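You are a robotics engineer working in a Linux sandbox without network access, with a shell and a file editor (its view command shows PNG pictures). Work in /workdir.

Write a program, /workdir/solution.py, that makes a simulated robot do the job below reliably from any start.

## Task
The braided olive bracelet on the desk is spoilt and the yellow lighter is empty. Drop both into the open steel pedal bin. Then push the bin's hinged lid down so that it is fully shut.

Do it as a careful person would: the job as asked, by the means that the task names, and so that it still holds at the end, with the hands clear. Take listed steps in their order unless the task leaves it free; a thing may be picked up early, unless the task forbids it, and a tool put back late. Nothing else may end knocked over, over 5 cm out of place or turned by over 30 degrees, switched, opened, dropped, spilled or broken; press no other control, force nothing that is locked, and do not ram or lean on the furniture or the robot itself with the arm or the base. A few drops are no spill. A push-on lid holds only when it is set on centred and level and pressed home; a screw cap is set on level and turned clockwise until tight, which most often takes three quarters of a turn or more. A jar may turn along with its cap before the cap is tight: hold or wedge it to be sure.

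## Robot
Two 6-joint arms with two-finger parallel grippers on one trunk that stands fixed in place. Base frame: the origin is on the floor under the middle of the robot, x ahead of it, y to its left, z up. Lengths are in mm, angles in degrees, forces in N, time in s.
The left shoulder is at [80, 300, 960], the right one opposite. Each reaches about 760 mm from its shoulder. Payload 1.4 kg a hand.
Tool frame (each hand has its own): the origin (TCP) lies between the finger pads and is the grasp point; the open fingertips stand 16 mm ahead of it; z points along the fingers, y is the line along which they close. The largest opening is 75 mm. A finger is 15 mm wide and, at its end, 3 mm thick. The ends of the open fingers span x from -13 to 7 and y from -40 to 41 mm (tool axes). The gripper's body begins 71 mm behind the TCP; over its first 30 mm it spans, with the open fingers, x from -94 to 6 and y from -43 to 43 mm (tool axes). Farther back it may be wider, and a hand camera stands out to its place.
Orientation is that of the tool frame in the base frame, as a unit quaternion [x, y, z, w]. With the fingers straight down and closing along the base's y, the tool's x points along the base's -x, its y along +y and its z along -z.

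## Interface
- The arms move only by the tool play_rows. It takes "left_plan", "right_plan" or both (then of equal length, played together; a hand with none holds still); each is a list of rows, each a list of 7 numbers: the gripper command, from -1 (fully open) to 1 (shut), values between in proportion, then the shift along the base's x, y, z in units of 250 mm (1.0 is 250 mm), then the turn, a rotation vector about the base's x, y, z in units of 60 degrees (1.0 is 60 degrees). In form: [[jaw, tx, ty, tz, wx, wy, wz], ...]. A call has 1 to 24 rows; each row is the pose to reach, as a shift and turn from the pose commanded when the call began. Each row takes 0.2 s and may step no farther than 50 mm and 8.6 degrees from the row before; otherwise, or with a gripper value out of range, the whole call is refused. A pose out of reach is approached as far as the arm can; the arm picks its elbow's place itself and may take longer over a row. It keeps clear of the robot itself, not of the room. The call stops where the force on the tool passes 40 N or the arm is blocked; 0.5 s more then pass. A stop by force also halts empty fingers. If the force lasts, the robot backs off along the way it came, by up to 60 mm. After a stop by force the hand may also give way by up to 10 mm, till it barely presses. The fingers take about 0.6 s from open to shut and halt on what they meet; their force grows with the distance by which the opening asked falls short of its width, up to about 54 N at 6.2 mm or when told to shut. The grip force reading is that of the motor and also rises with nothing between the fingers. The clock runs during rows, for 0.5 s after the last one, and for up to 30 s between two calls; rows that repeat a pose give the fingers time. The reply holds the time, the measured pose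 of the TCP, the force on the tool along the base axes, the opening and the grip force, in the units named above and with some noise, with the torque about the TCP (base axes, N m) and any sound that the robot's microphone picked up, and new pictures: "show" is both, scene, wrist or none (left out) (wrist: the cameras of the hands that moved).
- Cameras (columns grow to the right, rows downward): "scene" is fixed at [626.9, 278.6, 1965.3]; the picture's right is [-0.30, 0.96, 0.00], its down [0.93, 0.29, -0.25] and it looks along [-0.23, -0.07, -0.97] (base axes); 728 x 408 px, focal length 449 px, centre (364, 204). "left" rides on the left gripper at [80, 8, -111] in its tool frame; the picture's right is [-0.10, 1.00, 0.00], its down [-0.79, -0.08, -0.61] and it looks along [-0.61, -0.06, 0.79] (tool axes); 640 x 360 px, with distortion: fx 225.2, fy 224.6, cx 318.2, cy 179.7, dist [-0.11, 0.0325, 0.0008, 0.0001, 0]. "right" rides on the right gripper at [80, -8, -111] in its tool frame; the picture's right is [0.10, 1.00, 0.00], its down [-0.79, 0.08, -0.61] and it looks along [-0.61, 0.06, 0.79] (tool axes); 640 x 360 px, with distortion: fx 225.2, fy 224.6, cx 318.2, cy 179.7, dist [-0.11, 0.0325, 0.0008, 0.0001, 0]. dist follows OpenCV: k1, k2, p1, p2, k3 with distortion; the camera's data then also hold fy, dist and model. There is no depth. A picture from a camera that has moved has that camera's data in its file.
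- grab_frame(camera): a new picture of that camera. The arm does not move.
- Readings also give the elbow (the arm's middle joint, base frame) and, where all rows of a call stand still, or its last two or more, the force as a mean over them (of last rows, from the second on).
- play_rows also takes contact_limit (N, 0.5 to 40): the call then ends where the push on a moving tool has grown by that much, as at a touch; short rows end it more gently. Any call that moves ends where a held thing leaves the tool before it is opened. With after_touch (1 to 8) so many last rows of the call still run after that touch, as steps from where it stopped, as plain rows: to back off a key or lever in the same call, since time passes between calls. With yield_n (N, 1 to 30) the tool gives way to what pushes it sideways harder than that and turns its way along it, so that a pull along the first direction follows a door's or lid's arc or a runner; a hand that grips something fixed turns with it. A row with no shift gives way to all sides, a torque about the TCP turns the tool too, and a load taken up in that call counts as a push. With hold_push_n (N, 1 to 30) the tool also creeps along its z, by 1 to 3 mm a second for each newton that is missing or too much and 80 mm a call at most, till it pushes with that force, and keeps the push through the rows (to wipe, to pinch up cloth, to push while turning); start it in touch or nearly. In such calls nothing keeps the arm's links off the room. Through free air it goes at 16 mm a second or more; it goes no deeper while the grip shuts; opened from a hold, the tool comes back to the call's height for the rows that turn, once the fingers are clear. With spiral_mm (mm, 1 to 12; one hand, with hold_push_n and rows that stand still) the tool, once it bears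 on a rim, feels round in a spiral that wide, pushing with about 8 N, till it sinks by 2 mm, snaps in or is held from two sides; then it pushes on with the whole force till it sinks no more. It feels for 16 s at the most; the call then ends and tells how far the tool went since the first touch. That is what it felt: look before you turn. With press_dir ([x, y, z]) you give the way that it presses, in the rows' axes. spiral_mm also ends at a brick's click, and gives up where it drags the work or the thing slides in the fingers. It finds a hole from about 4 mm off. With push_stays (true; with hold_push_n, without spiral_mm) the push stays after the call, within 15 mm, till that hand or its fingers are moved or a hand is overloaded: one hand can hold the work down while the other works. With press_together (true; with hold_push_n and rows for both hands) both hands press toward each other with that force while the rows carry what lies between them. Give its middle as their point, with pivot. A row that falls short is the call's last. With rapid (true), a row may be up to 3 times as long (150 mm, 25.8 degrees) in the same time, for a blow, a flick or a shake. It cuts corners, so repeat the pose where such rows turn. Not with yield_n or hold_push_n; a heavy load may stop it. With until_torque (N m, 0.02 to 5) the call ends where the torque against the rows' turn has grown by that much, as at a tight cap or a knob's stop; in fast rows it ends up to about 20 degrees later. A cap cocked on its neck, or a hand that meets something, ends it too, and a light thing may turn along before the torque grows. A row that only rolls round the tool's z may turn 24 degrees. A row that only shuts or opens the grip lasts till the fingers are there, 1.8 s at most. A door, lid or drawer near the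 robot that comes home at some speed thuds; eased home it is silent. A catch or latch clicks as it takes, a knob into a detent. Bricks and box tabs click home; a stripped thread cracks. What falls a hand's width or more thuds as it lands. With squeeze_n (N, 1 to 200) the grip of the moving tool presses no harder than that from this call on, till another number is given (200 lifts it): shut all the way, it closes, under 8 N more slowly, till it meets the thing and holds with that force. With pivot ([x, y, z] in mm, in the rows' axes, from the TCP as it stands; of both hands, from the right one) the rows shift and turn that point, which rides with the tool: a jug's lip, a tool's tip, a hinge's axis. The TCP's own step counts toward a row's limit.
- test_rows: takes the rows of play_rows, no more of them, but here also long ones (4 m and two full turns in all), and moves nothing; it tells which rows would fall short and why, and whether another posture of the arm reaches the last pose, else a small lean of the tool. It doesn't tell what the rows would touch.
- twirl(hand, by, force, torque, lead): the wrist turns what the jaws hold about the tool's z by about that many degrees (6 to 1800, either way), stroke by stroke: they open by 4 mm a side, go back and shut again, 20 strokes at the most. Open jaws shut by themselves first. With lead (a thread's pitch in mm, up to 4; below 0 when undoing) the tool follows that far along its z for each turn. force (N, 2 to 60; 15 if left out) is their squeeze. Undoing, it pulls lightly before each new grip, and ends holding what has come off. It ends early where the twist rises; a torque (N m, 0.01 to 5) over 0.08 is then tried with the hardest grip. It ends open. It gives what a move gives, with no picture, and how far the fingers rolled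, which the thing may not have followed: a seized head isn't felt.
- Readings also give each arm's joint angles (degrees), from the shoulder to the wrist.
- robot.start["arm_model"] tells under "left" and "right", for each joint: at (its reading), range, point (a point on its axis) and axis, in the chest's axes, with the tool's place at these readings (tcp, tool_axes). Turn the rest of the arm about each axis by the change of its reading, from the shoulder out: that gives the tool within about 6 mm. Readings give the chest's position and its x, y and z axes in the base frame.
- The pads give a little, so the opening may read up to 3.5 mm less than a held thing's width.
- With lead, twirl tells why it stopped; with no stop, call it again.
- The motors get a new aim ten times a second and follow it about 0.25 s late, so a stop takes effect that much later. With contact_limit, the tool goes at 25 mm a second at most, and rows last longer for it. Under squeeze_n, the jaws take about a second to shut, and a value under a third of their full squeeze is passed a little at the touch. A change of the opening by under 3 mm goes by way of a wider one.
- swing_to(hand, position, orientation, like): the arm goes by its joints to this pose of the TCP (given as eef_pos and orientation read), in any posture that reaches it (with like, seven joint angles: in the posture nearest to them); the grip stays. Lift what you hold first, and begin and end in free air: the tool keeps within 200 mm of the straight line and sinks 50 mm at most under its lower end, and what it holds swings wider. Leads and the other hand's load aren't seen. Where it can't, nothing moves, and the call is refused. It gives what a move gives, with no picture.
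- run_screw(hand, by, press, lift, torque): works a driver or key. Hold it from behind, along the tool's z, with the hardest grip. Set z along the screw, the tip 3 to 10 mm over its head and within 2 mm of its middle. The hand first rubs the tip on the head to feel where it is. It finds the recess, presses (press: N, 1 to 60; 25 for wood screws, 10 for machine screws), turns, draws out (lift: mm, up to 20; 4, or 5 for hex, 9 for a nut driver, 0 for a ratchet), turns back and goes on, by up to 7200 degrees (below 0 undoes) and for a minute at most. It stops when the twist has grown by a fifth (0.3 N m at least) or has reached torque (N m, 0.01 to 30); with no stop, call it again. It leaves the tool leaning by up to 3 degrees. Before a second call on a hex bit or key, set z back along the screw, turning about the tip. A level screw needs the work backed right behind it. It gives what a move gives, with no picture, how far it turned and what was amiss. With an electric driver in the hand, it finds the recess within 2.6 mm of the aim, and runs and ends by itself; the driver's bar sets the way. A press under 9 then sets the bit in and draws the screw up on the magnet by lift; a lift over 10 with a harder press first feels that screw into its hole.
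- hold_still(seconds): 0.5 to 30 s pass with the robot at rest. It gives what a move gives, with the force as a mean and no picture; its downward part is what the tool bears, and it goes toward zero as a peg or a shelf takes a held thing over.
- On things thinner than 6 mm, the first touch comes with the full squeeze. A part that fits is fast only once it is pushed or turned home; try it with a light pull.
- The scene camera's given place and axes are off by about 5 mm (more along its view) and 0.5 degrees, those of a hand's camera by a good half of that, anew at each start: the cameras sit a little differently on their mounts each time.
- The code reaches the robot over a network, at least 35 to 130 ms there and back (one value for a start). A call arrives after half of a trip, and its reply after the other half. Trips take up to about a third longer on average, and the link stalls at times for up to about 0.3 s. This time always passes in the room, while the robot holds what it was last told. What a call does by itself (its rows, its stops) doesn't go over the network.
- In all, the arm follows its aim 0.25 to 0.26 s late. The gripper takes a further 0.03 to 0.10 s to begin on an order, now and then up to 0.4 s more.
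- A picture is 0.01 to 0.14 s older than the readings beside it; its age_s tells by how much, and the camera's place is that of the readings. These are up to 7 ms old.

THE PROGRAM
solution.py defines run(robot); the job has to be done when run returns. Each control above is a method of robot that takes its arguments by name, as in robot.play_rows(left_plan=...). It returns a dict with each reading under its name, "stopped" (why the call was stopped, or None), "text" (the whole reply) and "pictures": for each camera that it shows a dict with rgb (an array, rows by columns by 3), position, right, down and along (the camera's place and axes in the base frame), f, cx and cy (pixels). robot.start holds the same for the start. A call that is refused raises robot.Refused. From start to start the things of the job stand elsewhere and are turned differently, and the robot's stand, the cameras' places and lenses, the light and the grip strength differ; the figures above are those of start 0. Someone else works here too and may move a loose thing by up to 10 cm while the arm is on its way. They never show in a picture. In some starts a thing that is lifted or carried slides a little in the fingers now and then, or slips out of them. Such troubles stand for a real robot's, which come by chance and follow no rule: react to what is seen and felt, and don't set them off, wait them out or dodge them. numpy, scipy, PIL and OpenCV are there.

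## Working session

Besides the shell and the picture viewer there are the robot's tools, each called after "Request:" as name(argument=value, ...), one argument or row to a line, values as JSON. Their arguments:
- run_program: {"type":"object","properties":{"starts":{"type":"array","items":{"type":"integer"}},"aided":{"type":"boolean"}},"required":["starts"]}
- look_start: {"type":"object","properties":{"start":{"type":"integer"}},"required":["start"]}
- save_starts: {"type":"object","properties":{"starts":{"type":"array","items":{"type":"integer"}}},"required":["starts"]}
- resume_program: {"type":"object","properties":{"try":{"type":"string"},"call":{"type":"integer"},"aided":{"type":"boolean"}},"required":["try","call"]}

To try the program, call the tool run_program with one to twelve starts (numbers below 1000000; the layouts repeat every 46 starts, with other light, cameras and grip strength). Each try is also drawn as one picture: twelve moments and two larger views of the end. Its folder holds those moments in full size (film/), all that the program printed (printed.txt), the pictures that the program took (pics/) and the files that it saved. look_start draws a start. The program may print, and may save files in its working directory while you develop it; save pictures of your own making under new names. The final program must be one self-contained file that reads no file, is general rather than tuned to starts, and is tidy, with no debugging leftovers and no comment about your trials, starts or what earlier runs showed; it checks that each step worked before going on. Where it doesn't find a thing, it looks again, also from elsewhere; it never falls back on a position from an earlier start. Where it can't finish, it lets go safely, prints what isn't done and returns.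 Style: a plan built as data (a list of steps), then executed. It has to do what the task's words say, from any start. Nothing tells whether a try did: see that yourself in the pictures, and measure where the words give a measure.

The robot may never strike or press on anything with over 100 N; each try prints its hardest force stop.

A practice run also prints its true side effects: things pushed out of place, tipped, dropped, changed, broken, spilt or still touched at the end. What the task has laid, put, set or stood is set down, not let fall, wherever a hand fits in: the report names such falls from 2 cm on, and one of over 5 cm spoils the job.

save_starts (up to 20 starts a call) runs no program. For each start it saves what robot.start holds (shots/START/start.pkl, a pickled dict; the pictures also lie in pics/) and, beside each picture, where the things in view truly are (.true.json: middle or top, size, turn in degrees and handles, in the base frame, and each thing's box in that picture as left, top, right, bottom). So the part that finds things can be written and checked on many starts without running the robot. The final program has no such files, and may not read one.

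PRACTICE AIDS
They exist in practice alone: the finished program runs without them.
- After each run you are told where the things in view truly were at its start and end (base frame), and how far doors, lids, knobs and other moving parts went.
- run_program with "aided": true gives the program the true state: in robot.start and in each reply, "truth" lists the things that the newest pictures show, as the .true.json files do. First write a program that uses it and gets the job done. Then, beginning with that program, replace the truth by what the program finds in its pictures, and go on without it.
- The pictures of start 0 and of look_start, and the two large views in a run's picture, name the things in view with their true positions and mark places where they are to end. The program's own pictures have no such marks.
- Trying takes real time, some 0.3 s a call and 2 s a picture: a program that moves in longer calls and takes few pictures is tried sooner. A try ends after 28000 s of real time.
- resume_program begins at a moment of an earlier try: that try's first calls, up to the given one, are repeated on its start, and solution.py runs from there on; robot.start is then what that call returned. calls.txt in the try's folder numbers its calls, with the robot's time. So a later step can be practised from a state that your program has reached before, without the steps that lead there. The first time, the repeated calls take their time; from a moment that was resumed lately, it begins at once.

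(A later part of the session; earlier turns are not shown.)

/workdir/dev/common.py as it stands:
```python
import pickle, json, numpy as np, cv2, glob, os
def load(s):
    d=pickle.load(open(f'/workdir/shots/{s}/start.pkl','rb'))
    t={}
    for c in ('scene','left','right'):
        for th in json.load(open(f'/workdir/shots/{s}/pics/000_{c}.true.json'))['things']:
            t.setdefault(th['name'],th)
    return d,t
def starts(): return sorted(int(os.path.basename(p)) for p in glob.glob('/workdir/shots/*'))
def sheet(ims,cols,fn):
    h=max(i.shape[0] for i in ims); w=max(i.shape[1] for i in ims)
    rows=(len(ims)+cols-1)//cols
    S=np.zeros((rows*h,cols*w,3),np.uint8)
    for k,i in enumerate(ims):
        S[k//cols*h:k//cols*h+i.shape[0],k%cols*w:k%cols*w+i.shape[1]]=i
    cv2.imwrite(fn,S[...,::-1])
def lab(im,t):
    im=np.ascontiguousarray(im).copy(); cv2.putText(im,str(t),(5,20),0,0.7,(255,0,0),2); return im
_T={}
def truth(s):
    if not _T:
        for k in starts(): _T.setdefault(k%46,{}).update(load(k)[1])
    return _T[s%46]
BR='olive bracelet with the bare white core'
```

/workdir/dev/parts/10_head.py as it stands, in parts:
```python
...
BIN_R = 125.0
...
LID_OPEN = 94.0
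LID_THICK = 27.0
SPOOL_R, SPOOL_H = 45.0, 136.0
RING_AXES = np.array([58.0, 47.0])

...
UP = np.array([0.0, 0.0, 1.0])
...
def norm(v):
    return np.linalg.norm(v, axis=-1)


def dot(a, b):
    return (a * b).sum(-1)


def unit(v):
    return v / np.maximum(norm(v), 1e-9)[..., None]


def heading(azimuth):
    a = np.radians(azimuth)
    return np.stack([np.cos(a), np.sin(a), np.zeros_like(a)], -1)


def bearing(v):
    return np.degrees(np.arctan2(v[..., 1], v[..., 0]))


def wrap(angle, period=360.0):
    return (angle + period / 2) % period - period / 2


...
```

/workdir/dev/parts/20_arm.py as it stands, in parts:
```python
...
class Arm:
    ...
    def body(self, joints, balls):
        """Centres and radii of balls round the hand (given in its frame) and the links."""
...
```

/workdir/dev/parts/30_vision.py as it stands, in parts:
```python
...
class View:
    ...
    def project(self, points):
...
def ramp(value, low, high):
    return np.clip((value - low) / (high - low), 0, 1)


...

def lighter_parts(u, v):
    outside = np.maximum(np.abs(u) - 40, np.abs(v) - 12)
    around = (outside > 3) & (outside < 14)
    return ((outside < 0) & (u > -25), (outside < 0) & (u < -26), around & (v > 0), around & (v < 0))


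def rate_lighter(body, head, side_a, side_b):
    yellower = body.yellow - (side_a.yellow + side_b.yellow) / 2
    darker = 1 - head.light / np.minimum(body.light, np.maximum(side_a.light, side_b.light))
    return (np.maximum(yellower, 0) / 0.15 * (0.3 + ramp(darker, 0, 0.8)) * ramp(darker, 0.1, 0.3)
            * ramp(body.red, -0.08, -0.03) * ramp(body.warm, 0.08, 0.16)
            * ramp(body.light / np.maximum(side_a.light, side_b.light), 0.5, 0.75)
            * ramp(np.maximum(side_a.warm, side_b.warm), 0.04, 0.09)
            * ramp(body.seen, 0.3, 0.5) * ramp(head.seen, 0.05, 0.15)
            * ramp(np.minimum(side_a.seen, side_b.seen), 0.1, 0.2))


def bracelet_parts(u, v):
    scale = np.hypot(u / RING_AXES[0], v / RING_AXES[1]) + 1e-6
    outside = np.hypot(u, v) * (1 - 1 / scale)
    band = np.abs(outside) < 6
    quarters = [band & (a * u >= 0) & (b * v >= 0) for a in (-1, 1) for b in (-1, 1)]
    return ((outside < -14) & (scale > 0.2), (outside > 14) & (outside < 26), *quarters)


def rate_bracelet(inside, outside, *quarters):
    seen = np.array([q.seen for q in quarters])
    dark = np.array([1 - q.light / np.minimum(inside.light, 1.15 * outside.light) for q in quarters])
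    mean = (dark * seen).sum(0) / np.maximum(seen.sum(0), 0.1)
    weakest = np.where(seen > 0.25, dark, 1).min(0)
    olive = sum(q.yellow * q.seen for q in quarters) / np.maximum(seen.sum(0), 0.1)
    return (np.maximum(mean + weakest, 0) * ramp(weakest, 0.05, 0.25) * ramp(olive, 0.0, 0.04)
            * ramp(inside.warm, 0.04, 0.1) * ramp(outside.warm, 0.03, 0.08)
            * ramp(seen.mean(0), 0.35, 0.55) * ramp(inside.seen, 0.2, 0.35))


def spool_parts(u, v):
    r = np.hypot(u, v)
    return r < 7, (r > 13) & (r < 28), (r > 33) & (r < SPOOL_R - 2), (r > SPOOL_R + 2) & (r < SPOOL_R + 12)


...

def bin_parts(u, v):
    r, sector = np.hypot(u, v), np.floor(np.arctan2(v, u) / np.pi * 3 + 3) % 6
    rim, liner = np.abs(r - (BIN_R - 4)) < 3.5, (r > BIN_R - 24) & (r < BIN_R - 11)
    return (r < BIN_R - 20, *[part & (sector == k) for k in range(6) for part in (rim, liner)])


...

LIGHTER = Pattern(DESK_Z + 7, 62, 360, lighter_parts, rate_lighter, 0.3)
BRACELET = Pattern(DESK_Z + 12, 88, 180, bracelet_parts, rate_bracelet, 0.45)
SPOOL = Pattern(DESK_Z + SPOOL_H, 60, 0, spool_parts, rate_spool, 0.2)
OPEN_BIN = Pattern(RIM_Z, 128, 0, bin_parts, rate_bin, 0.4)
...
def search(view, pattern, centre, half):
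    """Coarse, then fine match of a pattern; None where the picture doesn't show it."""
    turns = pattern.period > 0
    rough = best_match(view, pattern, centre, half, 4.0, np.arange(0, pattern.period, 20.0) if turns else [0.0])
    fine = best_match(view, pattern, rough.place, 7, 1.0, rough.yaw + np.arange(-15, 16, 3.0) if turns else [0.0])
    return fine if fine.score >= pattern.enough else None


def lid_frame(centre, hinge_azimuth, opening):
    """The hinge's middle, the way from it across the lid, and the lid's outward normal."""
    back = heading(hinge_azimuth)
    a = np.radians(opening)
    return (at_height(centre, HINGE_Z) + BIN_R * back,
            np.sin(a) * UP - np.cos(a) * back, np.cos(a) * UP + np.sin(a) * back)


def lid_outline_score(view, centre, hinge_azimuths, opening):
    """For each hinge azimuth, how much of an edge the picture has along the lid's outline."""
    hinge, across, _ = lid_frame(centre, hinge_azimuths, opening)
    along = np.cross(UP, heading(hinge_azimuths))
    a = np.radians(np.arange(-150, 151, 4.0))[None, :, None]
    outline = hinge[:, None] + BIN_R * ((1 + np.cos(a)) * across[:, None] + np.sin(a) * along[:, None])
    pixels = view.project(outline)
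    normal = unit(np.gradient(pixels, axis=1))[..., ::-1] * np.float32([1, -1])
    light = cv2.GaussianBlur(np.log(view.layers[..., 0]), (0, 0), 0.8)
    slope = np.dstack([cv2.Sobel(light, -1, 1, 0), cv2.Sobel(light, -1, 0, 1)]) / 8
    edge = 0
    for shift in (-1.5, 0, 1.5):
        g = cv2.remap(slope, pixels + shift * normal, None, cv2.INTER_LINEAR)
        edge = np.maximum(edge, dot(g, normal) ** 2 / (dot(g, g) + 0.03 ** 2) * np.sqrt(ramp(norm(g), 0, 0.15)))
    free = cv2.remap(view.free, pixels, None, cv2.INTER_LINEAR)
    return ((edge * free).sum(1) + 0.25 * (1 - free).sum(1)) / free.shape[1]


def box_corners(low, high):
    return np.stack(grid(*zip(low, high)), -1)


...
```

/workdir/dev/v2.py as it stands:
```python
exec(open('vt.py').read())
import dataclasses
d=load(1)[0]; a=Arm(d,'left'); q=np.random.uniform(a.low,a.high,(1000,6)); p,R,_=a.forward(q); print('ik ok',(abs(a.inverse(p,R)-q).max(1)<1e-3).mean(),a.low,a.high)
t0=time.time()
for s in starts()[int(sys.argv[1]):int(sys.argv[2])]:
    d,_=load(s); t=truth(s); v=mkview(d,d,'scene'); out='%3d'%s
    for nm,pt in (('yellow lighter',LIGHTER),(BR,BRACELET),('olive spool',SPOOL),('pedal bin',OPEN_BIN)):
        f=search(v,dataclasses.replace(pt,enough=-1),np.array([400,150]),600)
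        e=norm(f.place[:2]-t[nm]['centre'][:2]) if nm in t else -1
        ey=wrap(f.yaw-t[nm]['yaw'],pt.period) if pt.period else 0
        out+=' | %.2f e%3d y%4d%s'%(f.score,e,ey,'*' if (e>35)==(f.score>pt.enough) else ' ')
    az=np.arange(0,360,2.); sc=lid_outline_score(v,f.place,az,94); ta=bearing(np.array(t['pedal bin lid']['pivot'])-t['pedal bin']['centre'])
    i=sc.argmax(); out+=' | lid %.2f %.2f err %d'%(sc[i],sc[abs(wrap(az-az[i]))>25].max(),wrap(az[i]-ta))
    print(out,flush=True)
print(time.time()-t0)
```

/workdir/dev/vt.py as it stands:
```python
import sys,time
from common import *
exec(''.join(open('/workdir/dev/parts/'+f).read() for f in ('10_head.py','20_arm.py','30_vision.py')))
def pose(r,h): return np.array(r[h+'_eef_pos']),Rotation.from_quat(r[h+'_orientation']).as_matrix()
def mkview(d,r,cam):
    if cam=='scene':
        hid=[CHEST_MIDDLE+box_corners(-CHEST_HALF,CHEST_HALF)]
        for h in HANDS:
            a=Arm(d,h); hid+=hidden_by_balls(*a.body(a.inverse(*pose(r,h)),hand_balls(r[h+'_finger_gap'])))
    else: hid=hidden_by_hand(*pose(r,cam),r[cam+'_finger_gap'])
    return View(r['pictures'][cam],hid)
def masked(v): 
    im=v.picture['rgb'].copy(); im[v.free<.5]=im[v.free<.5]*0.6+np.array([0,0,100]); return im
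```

View /workdir/view/a.png

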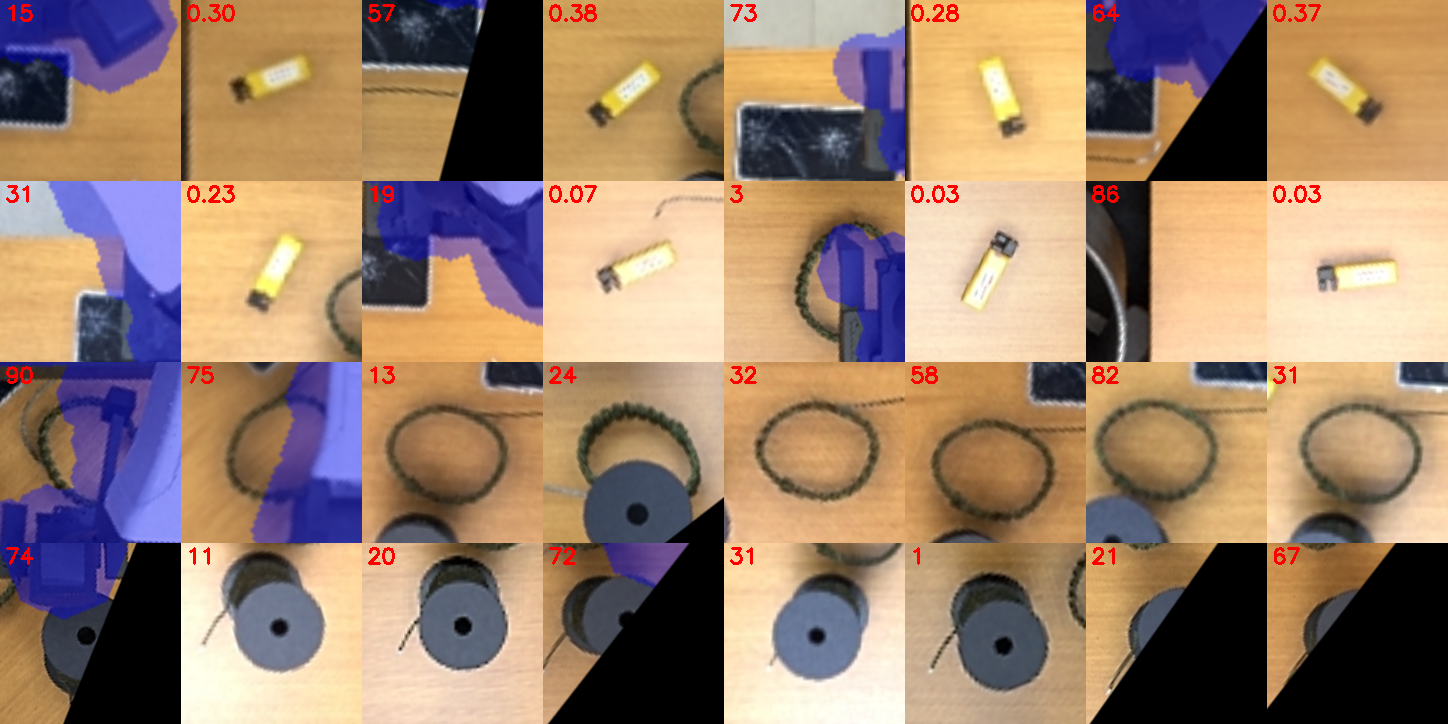

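```bash
cd /workdir/dev; python3 - <<'E'
s=open('parts/30_vision.py').read()
a=s.index('def lighter_parts'); b=s.index('def bin_parts(')
s=s[:a]+'''def lighter_parts(u, v):
    outside = np.maximum(np.abs(u) - 40, np.abs(v) - 12)
    around = (outside > 4) & (outside < 15)
    label = (np.abs(v) < 7.5) & (u > -12) & (u < 32)
    return ((outside < 0) & (u > -25) & ~label, label, (outside < 0) & (u < -26),
            around & (v > 0), around & (v < 0))


def rate_lighter(body, label, head, side_a, side_b):
    desk_light = np.maximum(side_a.light, side_b.light)
    yellower = body.yellow - np.maximum(side_a.yellow, side_b.yellow)
    less_red = np.maximum(side_a.red, side_b.red) - (body.red + label.red) / 2
    darker = 1 - head.light / np.minimum(body.light, desk_light)
    return (np.maximum(yellower, 0) / 0.1 * (0.3 + ramp(darker, 0, 0.8)) * ramp(darker, 0.1, 0.3)
            * ramp(less_red, -0.02, 0.01) * ramp(body.red, -0.08, -0.03) * ramp(body.warm, 0.06, 0.12)
            * ramp(np.minimum(body.light, label.light) / desk_light, 0.5, 0.75)
            * ramp(np.maximum(side_a.warm, side_b.warm), 0.02, 0.06)
            * ramp(body.seen, 0.25, 0.45) * ramp(head.seen, 0.05, 0.15)
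            * ramp(np.minimum(side_a.seen, side_b.seen), 0.1, 0.2))


def bracelet_parts(u, v):
    scale = np.hypot(u / RING_AXES[0], v / RING_AXES[1]) + 1e-6
    outside = np.hypot(u, v) * (1 - 1 / scale)
    band = np.abs(outside) < 5
    quarters = [band & (a * u >= 0) & (b * v >= 0) for a in (-1, 1) for b in (-1, 1)]
    return ((outside < -14) & (scale > 0.2), (outside > 14) & (outside < 26), *quarters)


def rate_bracelet(inside, outside, *quarters):
    seen = np.array([q.seen for q in quarters])
    dark = np.array([1 - q.light / np.minimum(inside.light, 1.15 * outside.light) for q in quarters])
    mean = (dark * seen).sum(0) / np.maximum(seen.sum(0), 0.1)
    weakest = np.where(seen > 0.25, dark, 1).min(0)
    olive = sum(q.yellow * q.seen for q in quarters) / np.maximum(seen.sum(0), 0.1)
    return (np.maximum(mean + weakest, 0) * ramp(weakest, 0.05, 0.25) * ramp(olive - inside.yellow, -0.04, -0.01)
            * ramp(inside.warm, 0.03, 0.08) * ramp(outside.warm, 0.02, 0.06)
            * ramp(seen.mean(0), 0.35, 0.55) * ramp(inside.seen, 0.2, 0.35))


def spool_parts(u, v):
    r = np.hypot(u, v)
    return r < 7, (r > 13) & (r < 28), (r > 33) & (r < SPOOL_R - 2), (r > SPOOL_R + 2) & (r < SPOOL_R + 12)


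def rate_spool(hole, middle, edge, around):
    return (np.sqrt(ramp(around.warm - edge.warm, 0.06, 0.45)) * ramp(1 - hole.light / middle.light, 0.15, 0.8)
            * ramp(-np.maximum(middle.warm, edge.warm), -0.08, -0.02) * ramp(around.red, 0.0, 0.02)
            * ramp(np.minimum(middle.light / edge.light, edge.light / middle.light), 0.7, 0.9)
            * ramp(hole.seen, 0.4, 0.7) * ramp(edge.seen, 0.35, 0.55))


'''+s[b:]
s=s.replace('rate_lighter, 0.3)','rate_lighter, 0.18)').replace('rate_bracelet, 0.45)','rate_bracelet, 0.25)')
open('parts/30_vision.py','w').write(s)
s=open('parts/10_head.py').read().replace('[58.0, 47.0]','[55.0, 45.0]'); open('parts/10_head.py','w').write(s)
E
cat > v2s.sh <<'X'
export OMP_NUM_THREADS=1; (python3 v2.py 0 50 > v2a.txt &  python3 v2.py 50 100 > v2b.txt; wait); cat v2a.txt v2b.txt | grep '|' > v2.txt; python3 - <<'E'
import re,numpy as np
R=np.array([[float(x) for x in re.findall(r'-?\d+\.?\d*',l)] for l in open('/workdir/dev/v2.txt')])
for k,nm in enumerate(('lighter','bracelet','spool','bin')):
    sc,e,y=R[:,1+3*k],R[:,2+3*k],R[:,3+3*k]; good=(e<40)
    print(nm,'n good',good.sum(),'err pct',np.percentile(e[good],[50,90,100]),'yaw',np.percentile(abs(y[good]),[50,90,100]))
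    print('  lowest good',[(int(R[i,0]),float(sc[i])) for i in np.argsort(np.where(good,sc,9))[:8]])
    print('  bad',[(int(R[i,0]),float(sc[i]),int(e[i])) for i in np.argsort(-np.where(~good,sc,-1))[:(~good).sum()]][:8])
print('lid err',np.percentile(abs(R[:,-1]),[50,90,100]),'low margin',[(int(r[0]),*r[-3:].tolist()) for r in R[np.argsort(R[:,-3]-R[:,-2])[:8]]])
E
X
bash v2s.sh
```

```text
lighter n good 99 err pct [ 8.  16.2 22. ] yaw [1. 2. 3.]
  lowest good [(86, 0.39), (19, 0.4), (3, 0.59), (5, 0.63), (135, 0.64), (75, 0.66), (60, 0.66), (83, 0.68)]
  bad []
bracelet n good 91 err pct [ 8. 16. 21.] yaw [13. 17. 38.]
  lowest good [(75, 0.32), (3, 0.38), (72, 0.54), (24, 0.6), (82, 0.63), (21, 0.64), (64, 0.66), (120, 0.66)]
  bad [(7, 0.33, 186), (53, 0.33, 745), (70, 0.3, 70), (84, 0.2, 454), (5, 0.16, 447), (90, 0.13, 356), (86, 0.11, 412), (44, 0.06, 562)]
spool n good 83 err pct [ 8.  14.8 20. ] yaw [0. 0. 0.]
  lowest good [(45, 0.07), (74, 0.14), (29, 0.21), (31, 0.37), (72, 0.38), (11, 0.42), (20, 0.45), (1, 0.49)]
  bad [(90, 0.16, 343), (65, 0.11, 213), (4, 0.1, 421), (21, 0.1, 223), (92, 0.1, 247), (80, 0.1, 185), (26, 0.08, 239), (84, 0.06, 309)]
bin n good 99 err pct [ 8.  17.2 28. ] yaw [0. 0. 0.]
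  lowest good [(24, 0.98), (37, 1.01), (121, 1.01), (92, 1.01), (0, 1.03), (14, 1.04), (23, 1.06), (7, 1.06)]
  bad []
lid err [ 1.  2. 23.] low margin [(86, 0.59, 0.55, -23.0), (72, 0.6, 0.56, 0.0), (26, 0.63, 0.57, -3.0), (40, 0.64, 0.58, -1.0), (70, 0.79, 0.73, 0.0), (15, 0.76, 0.69, 0.0), (32, 0.88, 0.8, -3.0), (13, 0.81, 0.73, 0.0)]
```

```bash
cd /workdir/dev; cat > v4.py <<'E'
exec(open('vt.py').read())
ims=[]
for s in (86,72,26,40,70,15,32,13):
    d,_=load(s); t=truth(s); v=mkview(d,d,'scene'); f=search(v,OPEN_BIN,np.array(t['pedal bin']['centre']),50)
    az=np.arange(0,360,2.); sc=lid_outline_score(v,f.place,az,94); ta=bearing(np.array(t['pedal bin lid']['pivot'])-t['pedal bin']['centre'])
    i=sc.argmax(); j=np.where(abs(wrap(az-az[i]))>20,sc,0).argmax()
    k=2; im=cv2.resize((255*(masked(v)/255.)**.7).astype(np.uint8),None,fx=k,fy=k,interpolation=cv2.INTER_CUBIC)
    for a_,col in ((az[i],(255,0,0)),(az[j],(0,255,0))):
        h,ac,_=lid_frame(f.place,a_,94); al=np.cross(UP,heading(a_)); a=np.radians(np.arange(-150,151,10.))[:,None]
        for q in v.project(h+125*((1+np.cos(a))*ac+np.sin(a)*al)): cv2.circle(im,tuple(((q+.5)*k-.5).astype(int).tolist()),1,col,-1)
    c=(v.project(np.array(t['pedal bin lid']['centre'])*.6+f.place*.4)*k).astype(int)
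    im=im[max(0,c[1]-180):c[1]+180,max(0,c[0]-180):c[0]+180]
    ims.append(lab(im,'%d: %d %d'%(s,wrap(az[i]-ta),wrap(az[j]-ta))))
sheet(ims,4,'/workdir/view/a.png')
E
python3 v4.py
```

```text
(no output)
```

View /workdir/view/a.png

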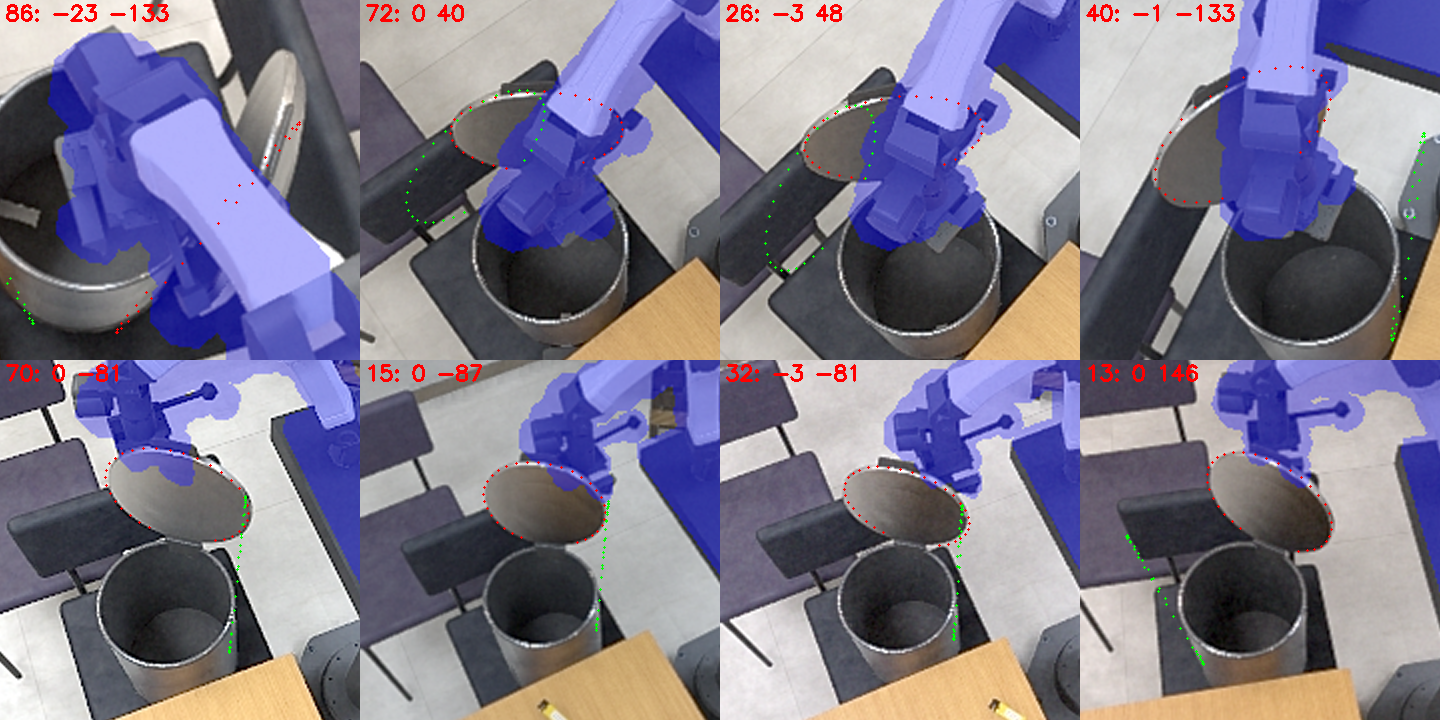

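```bash
cd /workdir/dev; python3 - <<'E'
s=open('parts/30_vision.py').read()
a=s.index('def lid_outline_score'); b=s.index('def box_corners(')
s=s[:a]+'''def lid_outline(view, centre, hinge_azimuth):
    """Evenly spaced pixels round the open lid's silhouette, with their normals."""
    hinge, across, outward = lid_frame(centre, hinge_azimuth, LID_OPEN)
    a = np.radians(np.arange(0, 360, 5.0))[:, None]
    circle = np.cos(a) * across + np.sin(a) * np.cross(across, outward)
    shell = np.vstack([hinge + BIN_R * across + height * outward + radius * circle
                       for height, radius in ((0, BIN_R), (10, BIN_R), (21, 80), (LID_THICK, 20))])
    hull = cv2.convexHull(view.project(shell))[:, 0]
    hull = np.vstack([hull, hull[:1]])
    run = np.concatenate([[0], np.cumsum(norm(np.diff(hull, axis=0)))])
    marks = np.linspace(0, run[-1], 100, endpoint=False)
    pixels = np.stack([np.interp(marks, run, hull[:, k]) for k in (0, 1)], -1)
    return pixels, unit(np.roll(pixels, 1, 0) - np.roll(pixels, -1, 0))[:, ::-1] * [1, -1]


def rate_hinges(view, centre, hinge_azimuths):
    """For each hinge azimuth, how much of an edge the picture has round the open lid."""
    pixels, normals = np.float32([lid_outline(view, centre, a) for a in hinge_azimuths]).swapaxes(0, 1)
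    light = cv2.GaussianBlur(np.log(view.layers[..., 0]), (0, 0), 0.8)
    slope = np.dstack([cv2.Sobel(light, -1, 1, 0), cv2.Sobel(light, -1, 0, 1)]) / 8
    edge = 0
    for shift in (-1.5, 0, 1.5):
        g = cv2.remap(slope, pixels + shift * normals, None, cv2.INTER_LINEAR)
        edge = np.maximum(edge, (dot(g, normals) ** 2 / (dot(g, g) + 0.02 ** 2)) ** 2)
    free = cv2.remap(view.free, np.ascontiguousarray(pixels), None, cv2.INTER_LINEAR)
    return (edge * free + 0.35 * (1 - free)).mean(1)


'''+s[b:]
s=s.replace('rate_bracelet, 0.25)','rate_bracelet, 0.45)').replace('rate_spool, 0.2)','rate_spool, 0.25)').replace('rate_lighter, 0.18)','rate_lighter, 0.25)')
open('parts/30_vision.py','w').write(s)
E
cat > v4.py <<'E'
exec(open('vt.py').read())
R=[]
for s in starts():
    d,_=load(s); t=truth(s); v=mkview(d,d,'scene'); f=search(v,OPEN_BIN,np.array(t['pedal bin']['centre']),50)
    az=np.arange(0,360,2.); sc=rate_hinges(v,f.place,az); ta=bearing(np.array(t['pedal bin lid']['pivot'])-t['pedal bin']['centre'])
    i=sc.argmax(); j=np.where(abs(wrap(az-az[i]))>20,sc,0).argmax()
    R.append((s,sc[i],sc[j],wrap(az[i]-ta),wrap(az[j]-ta)))
R=np.array(R); print(np.percentile(abs(R[:,3]),[50,90,100])); print(R[np.argsort(R[:,1]-R[:,2])[:10]].round(2).tolist())
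E
time python3 v4.py
```

```text
[  1.04533037   2.95466963 135.04533037]
[[72.0, 0.58, 0.57, 0.95, 40.95], [18.0, 0.78, 0.75, -1.05, -131.05], [26.0, 0.64, 0.58, -135.05, 0.95], [86.0, 0.58, 0.5, 0.95, 24.95], [8.0, 0.79, 0.68, -1.05, -127.05], [43.0, 0.77, 0.64, -9.69, 12.31], [40.0, 0.74, 0.61, -133.05, -1.05], [73.0, 0.88, 0.74, 0.95, -135.05], [51.0, 0.81, 0.66, -2.14, -24.14], [66.0, 0.81, 0.66, -1.05, -45.05]]
real	0m25.938s
user	0m24.774s
sys	0m1.331s
```

```bash
cd /workdir/dev; cat > v5.py <<'E'
exec(open('vt.py').read())
C=[]
az=np.arange(0,360,2.)
for s in starts():
    d,_=load(s); t=truth(s); v=mkview(d,d,'scene'); f=search(v,OPEN_BIN,np.array(t['pedal bin']['centre']),50)
    pixels, normals = np.float32([lid_outline(v, f.place, a) for a in az]).swapaxes(0, 1)
    light = cv2.GaussianBlur(np.log(v.layers[..., 0]), (0, 0), 0.8)
    slope = np.dstack([cv2.Sobel(light, -1, 1, 0), cv2.Sobel(light, -1, 0, 1)]) / 8
    G=[cv2.remap(slope, pixels + sh * normals, None, cv2.INTER_LINEAR) for sh in (-1.5,0,1.5)]
    free = cv2.remap(v.free, np.ascontiguousarray(pixels), None, cv2.INTER_LINEAR)
    ta=bearing(np.array(t['pedal bin lid']['pivot'])-t['pedal bin']['centre'])
    C.append((s,pixels,normals,G,free,ta))
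import itertools
for turnw,eps,hid,lenp,pw in itertools.product((0,.5),(.02,.05),(.25,.4),(0,.5,1),(2,4)):
    R=[]
    for s,px,n,G,free,ta in C:
        e=np.max([(dot(g,n)**2/(dot(g,g)+1e-6))**pw*dot(g,g)/(dot(g,g)+eps**2) for g in G],0)
        tw=norm(np.roll(n,1,1)-np.roll(n,-1,1)); w=(1-turnw)/100+turnw*tw/tw.sum(1,keepdims=True)
        ln=norm(np.roll(px,1,1)-px).sum(1); ln/=ln.max()
        sc=((e*free+hid*(1-free))*w).sum(1)*ln**lenp
        near=abs(wrap(az-ta))<8; far=abs(wrap(az-ta))>20
        R.append((sc[near].max()-sc[far].max(),s))
    R.sort(); print(turnw,eps,hid,lenp,pw,[(round(float(a),2),b) for a,b in R[:4]])
E
python3 v5.py | sort -t'(' -k2 -g -r | head -12
```

```text
0.5 0.05 0.4 1 4 [(0.11, 72), (0.12, 26), (0.12, 24), (0.12, 40)]
0.5 0.05 0.4 0.5 4 [(0.09, 40), (0.11, 72), (0.12, 26), (0.16, 24)]
0.5 0.05 0.4 1 2 [(0.07, 72), (0.08, 26), (0.08, 24), (0.09, 40)]
0.5 0.05 0.4 0.5 2 [(0.06, 40), (0.07, 72), (0.08, 26), (0.13, 24)]
0.5 0.05 0.4 0 4 [(0.06, 40), (0.12, 72), (0.12, 26), (0.2, 18)]
0.5 0.02 0.4 1 4 [(0.06, 72), (0.06, 26), (0.07, 24), (0.1, 40)]
0.5 0.02 0.4 0.5 4 [(0.06, 72), (0.06, 26), (0.07, 40), (0.12, 24)]
0.5 0.05 0.25 1 4 [(0.05, 40), (0.06, 26), (0.07, 24), (0.07, 72)]
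0.5 0.02 0.4 0 4 [(0.04, 40), (0.06, 72), (0.06, 26), (0.17, 86)]
0.5 0.05 0.4 0 2 [(0.02, 40), (0.08, 72), (0.08, 26), (0.18, 18)]
0.5 0.05 0.25 1 2 [(0.02, 40), (0.02, 26), (0.03, 72), (0.04, 24)]
0.5 0.05 0.25 0.5 4 [(0.02, 40), (0.06, 26), (0.08, 72), (0.11, 24)]
```

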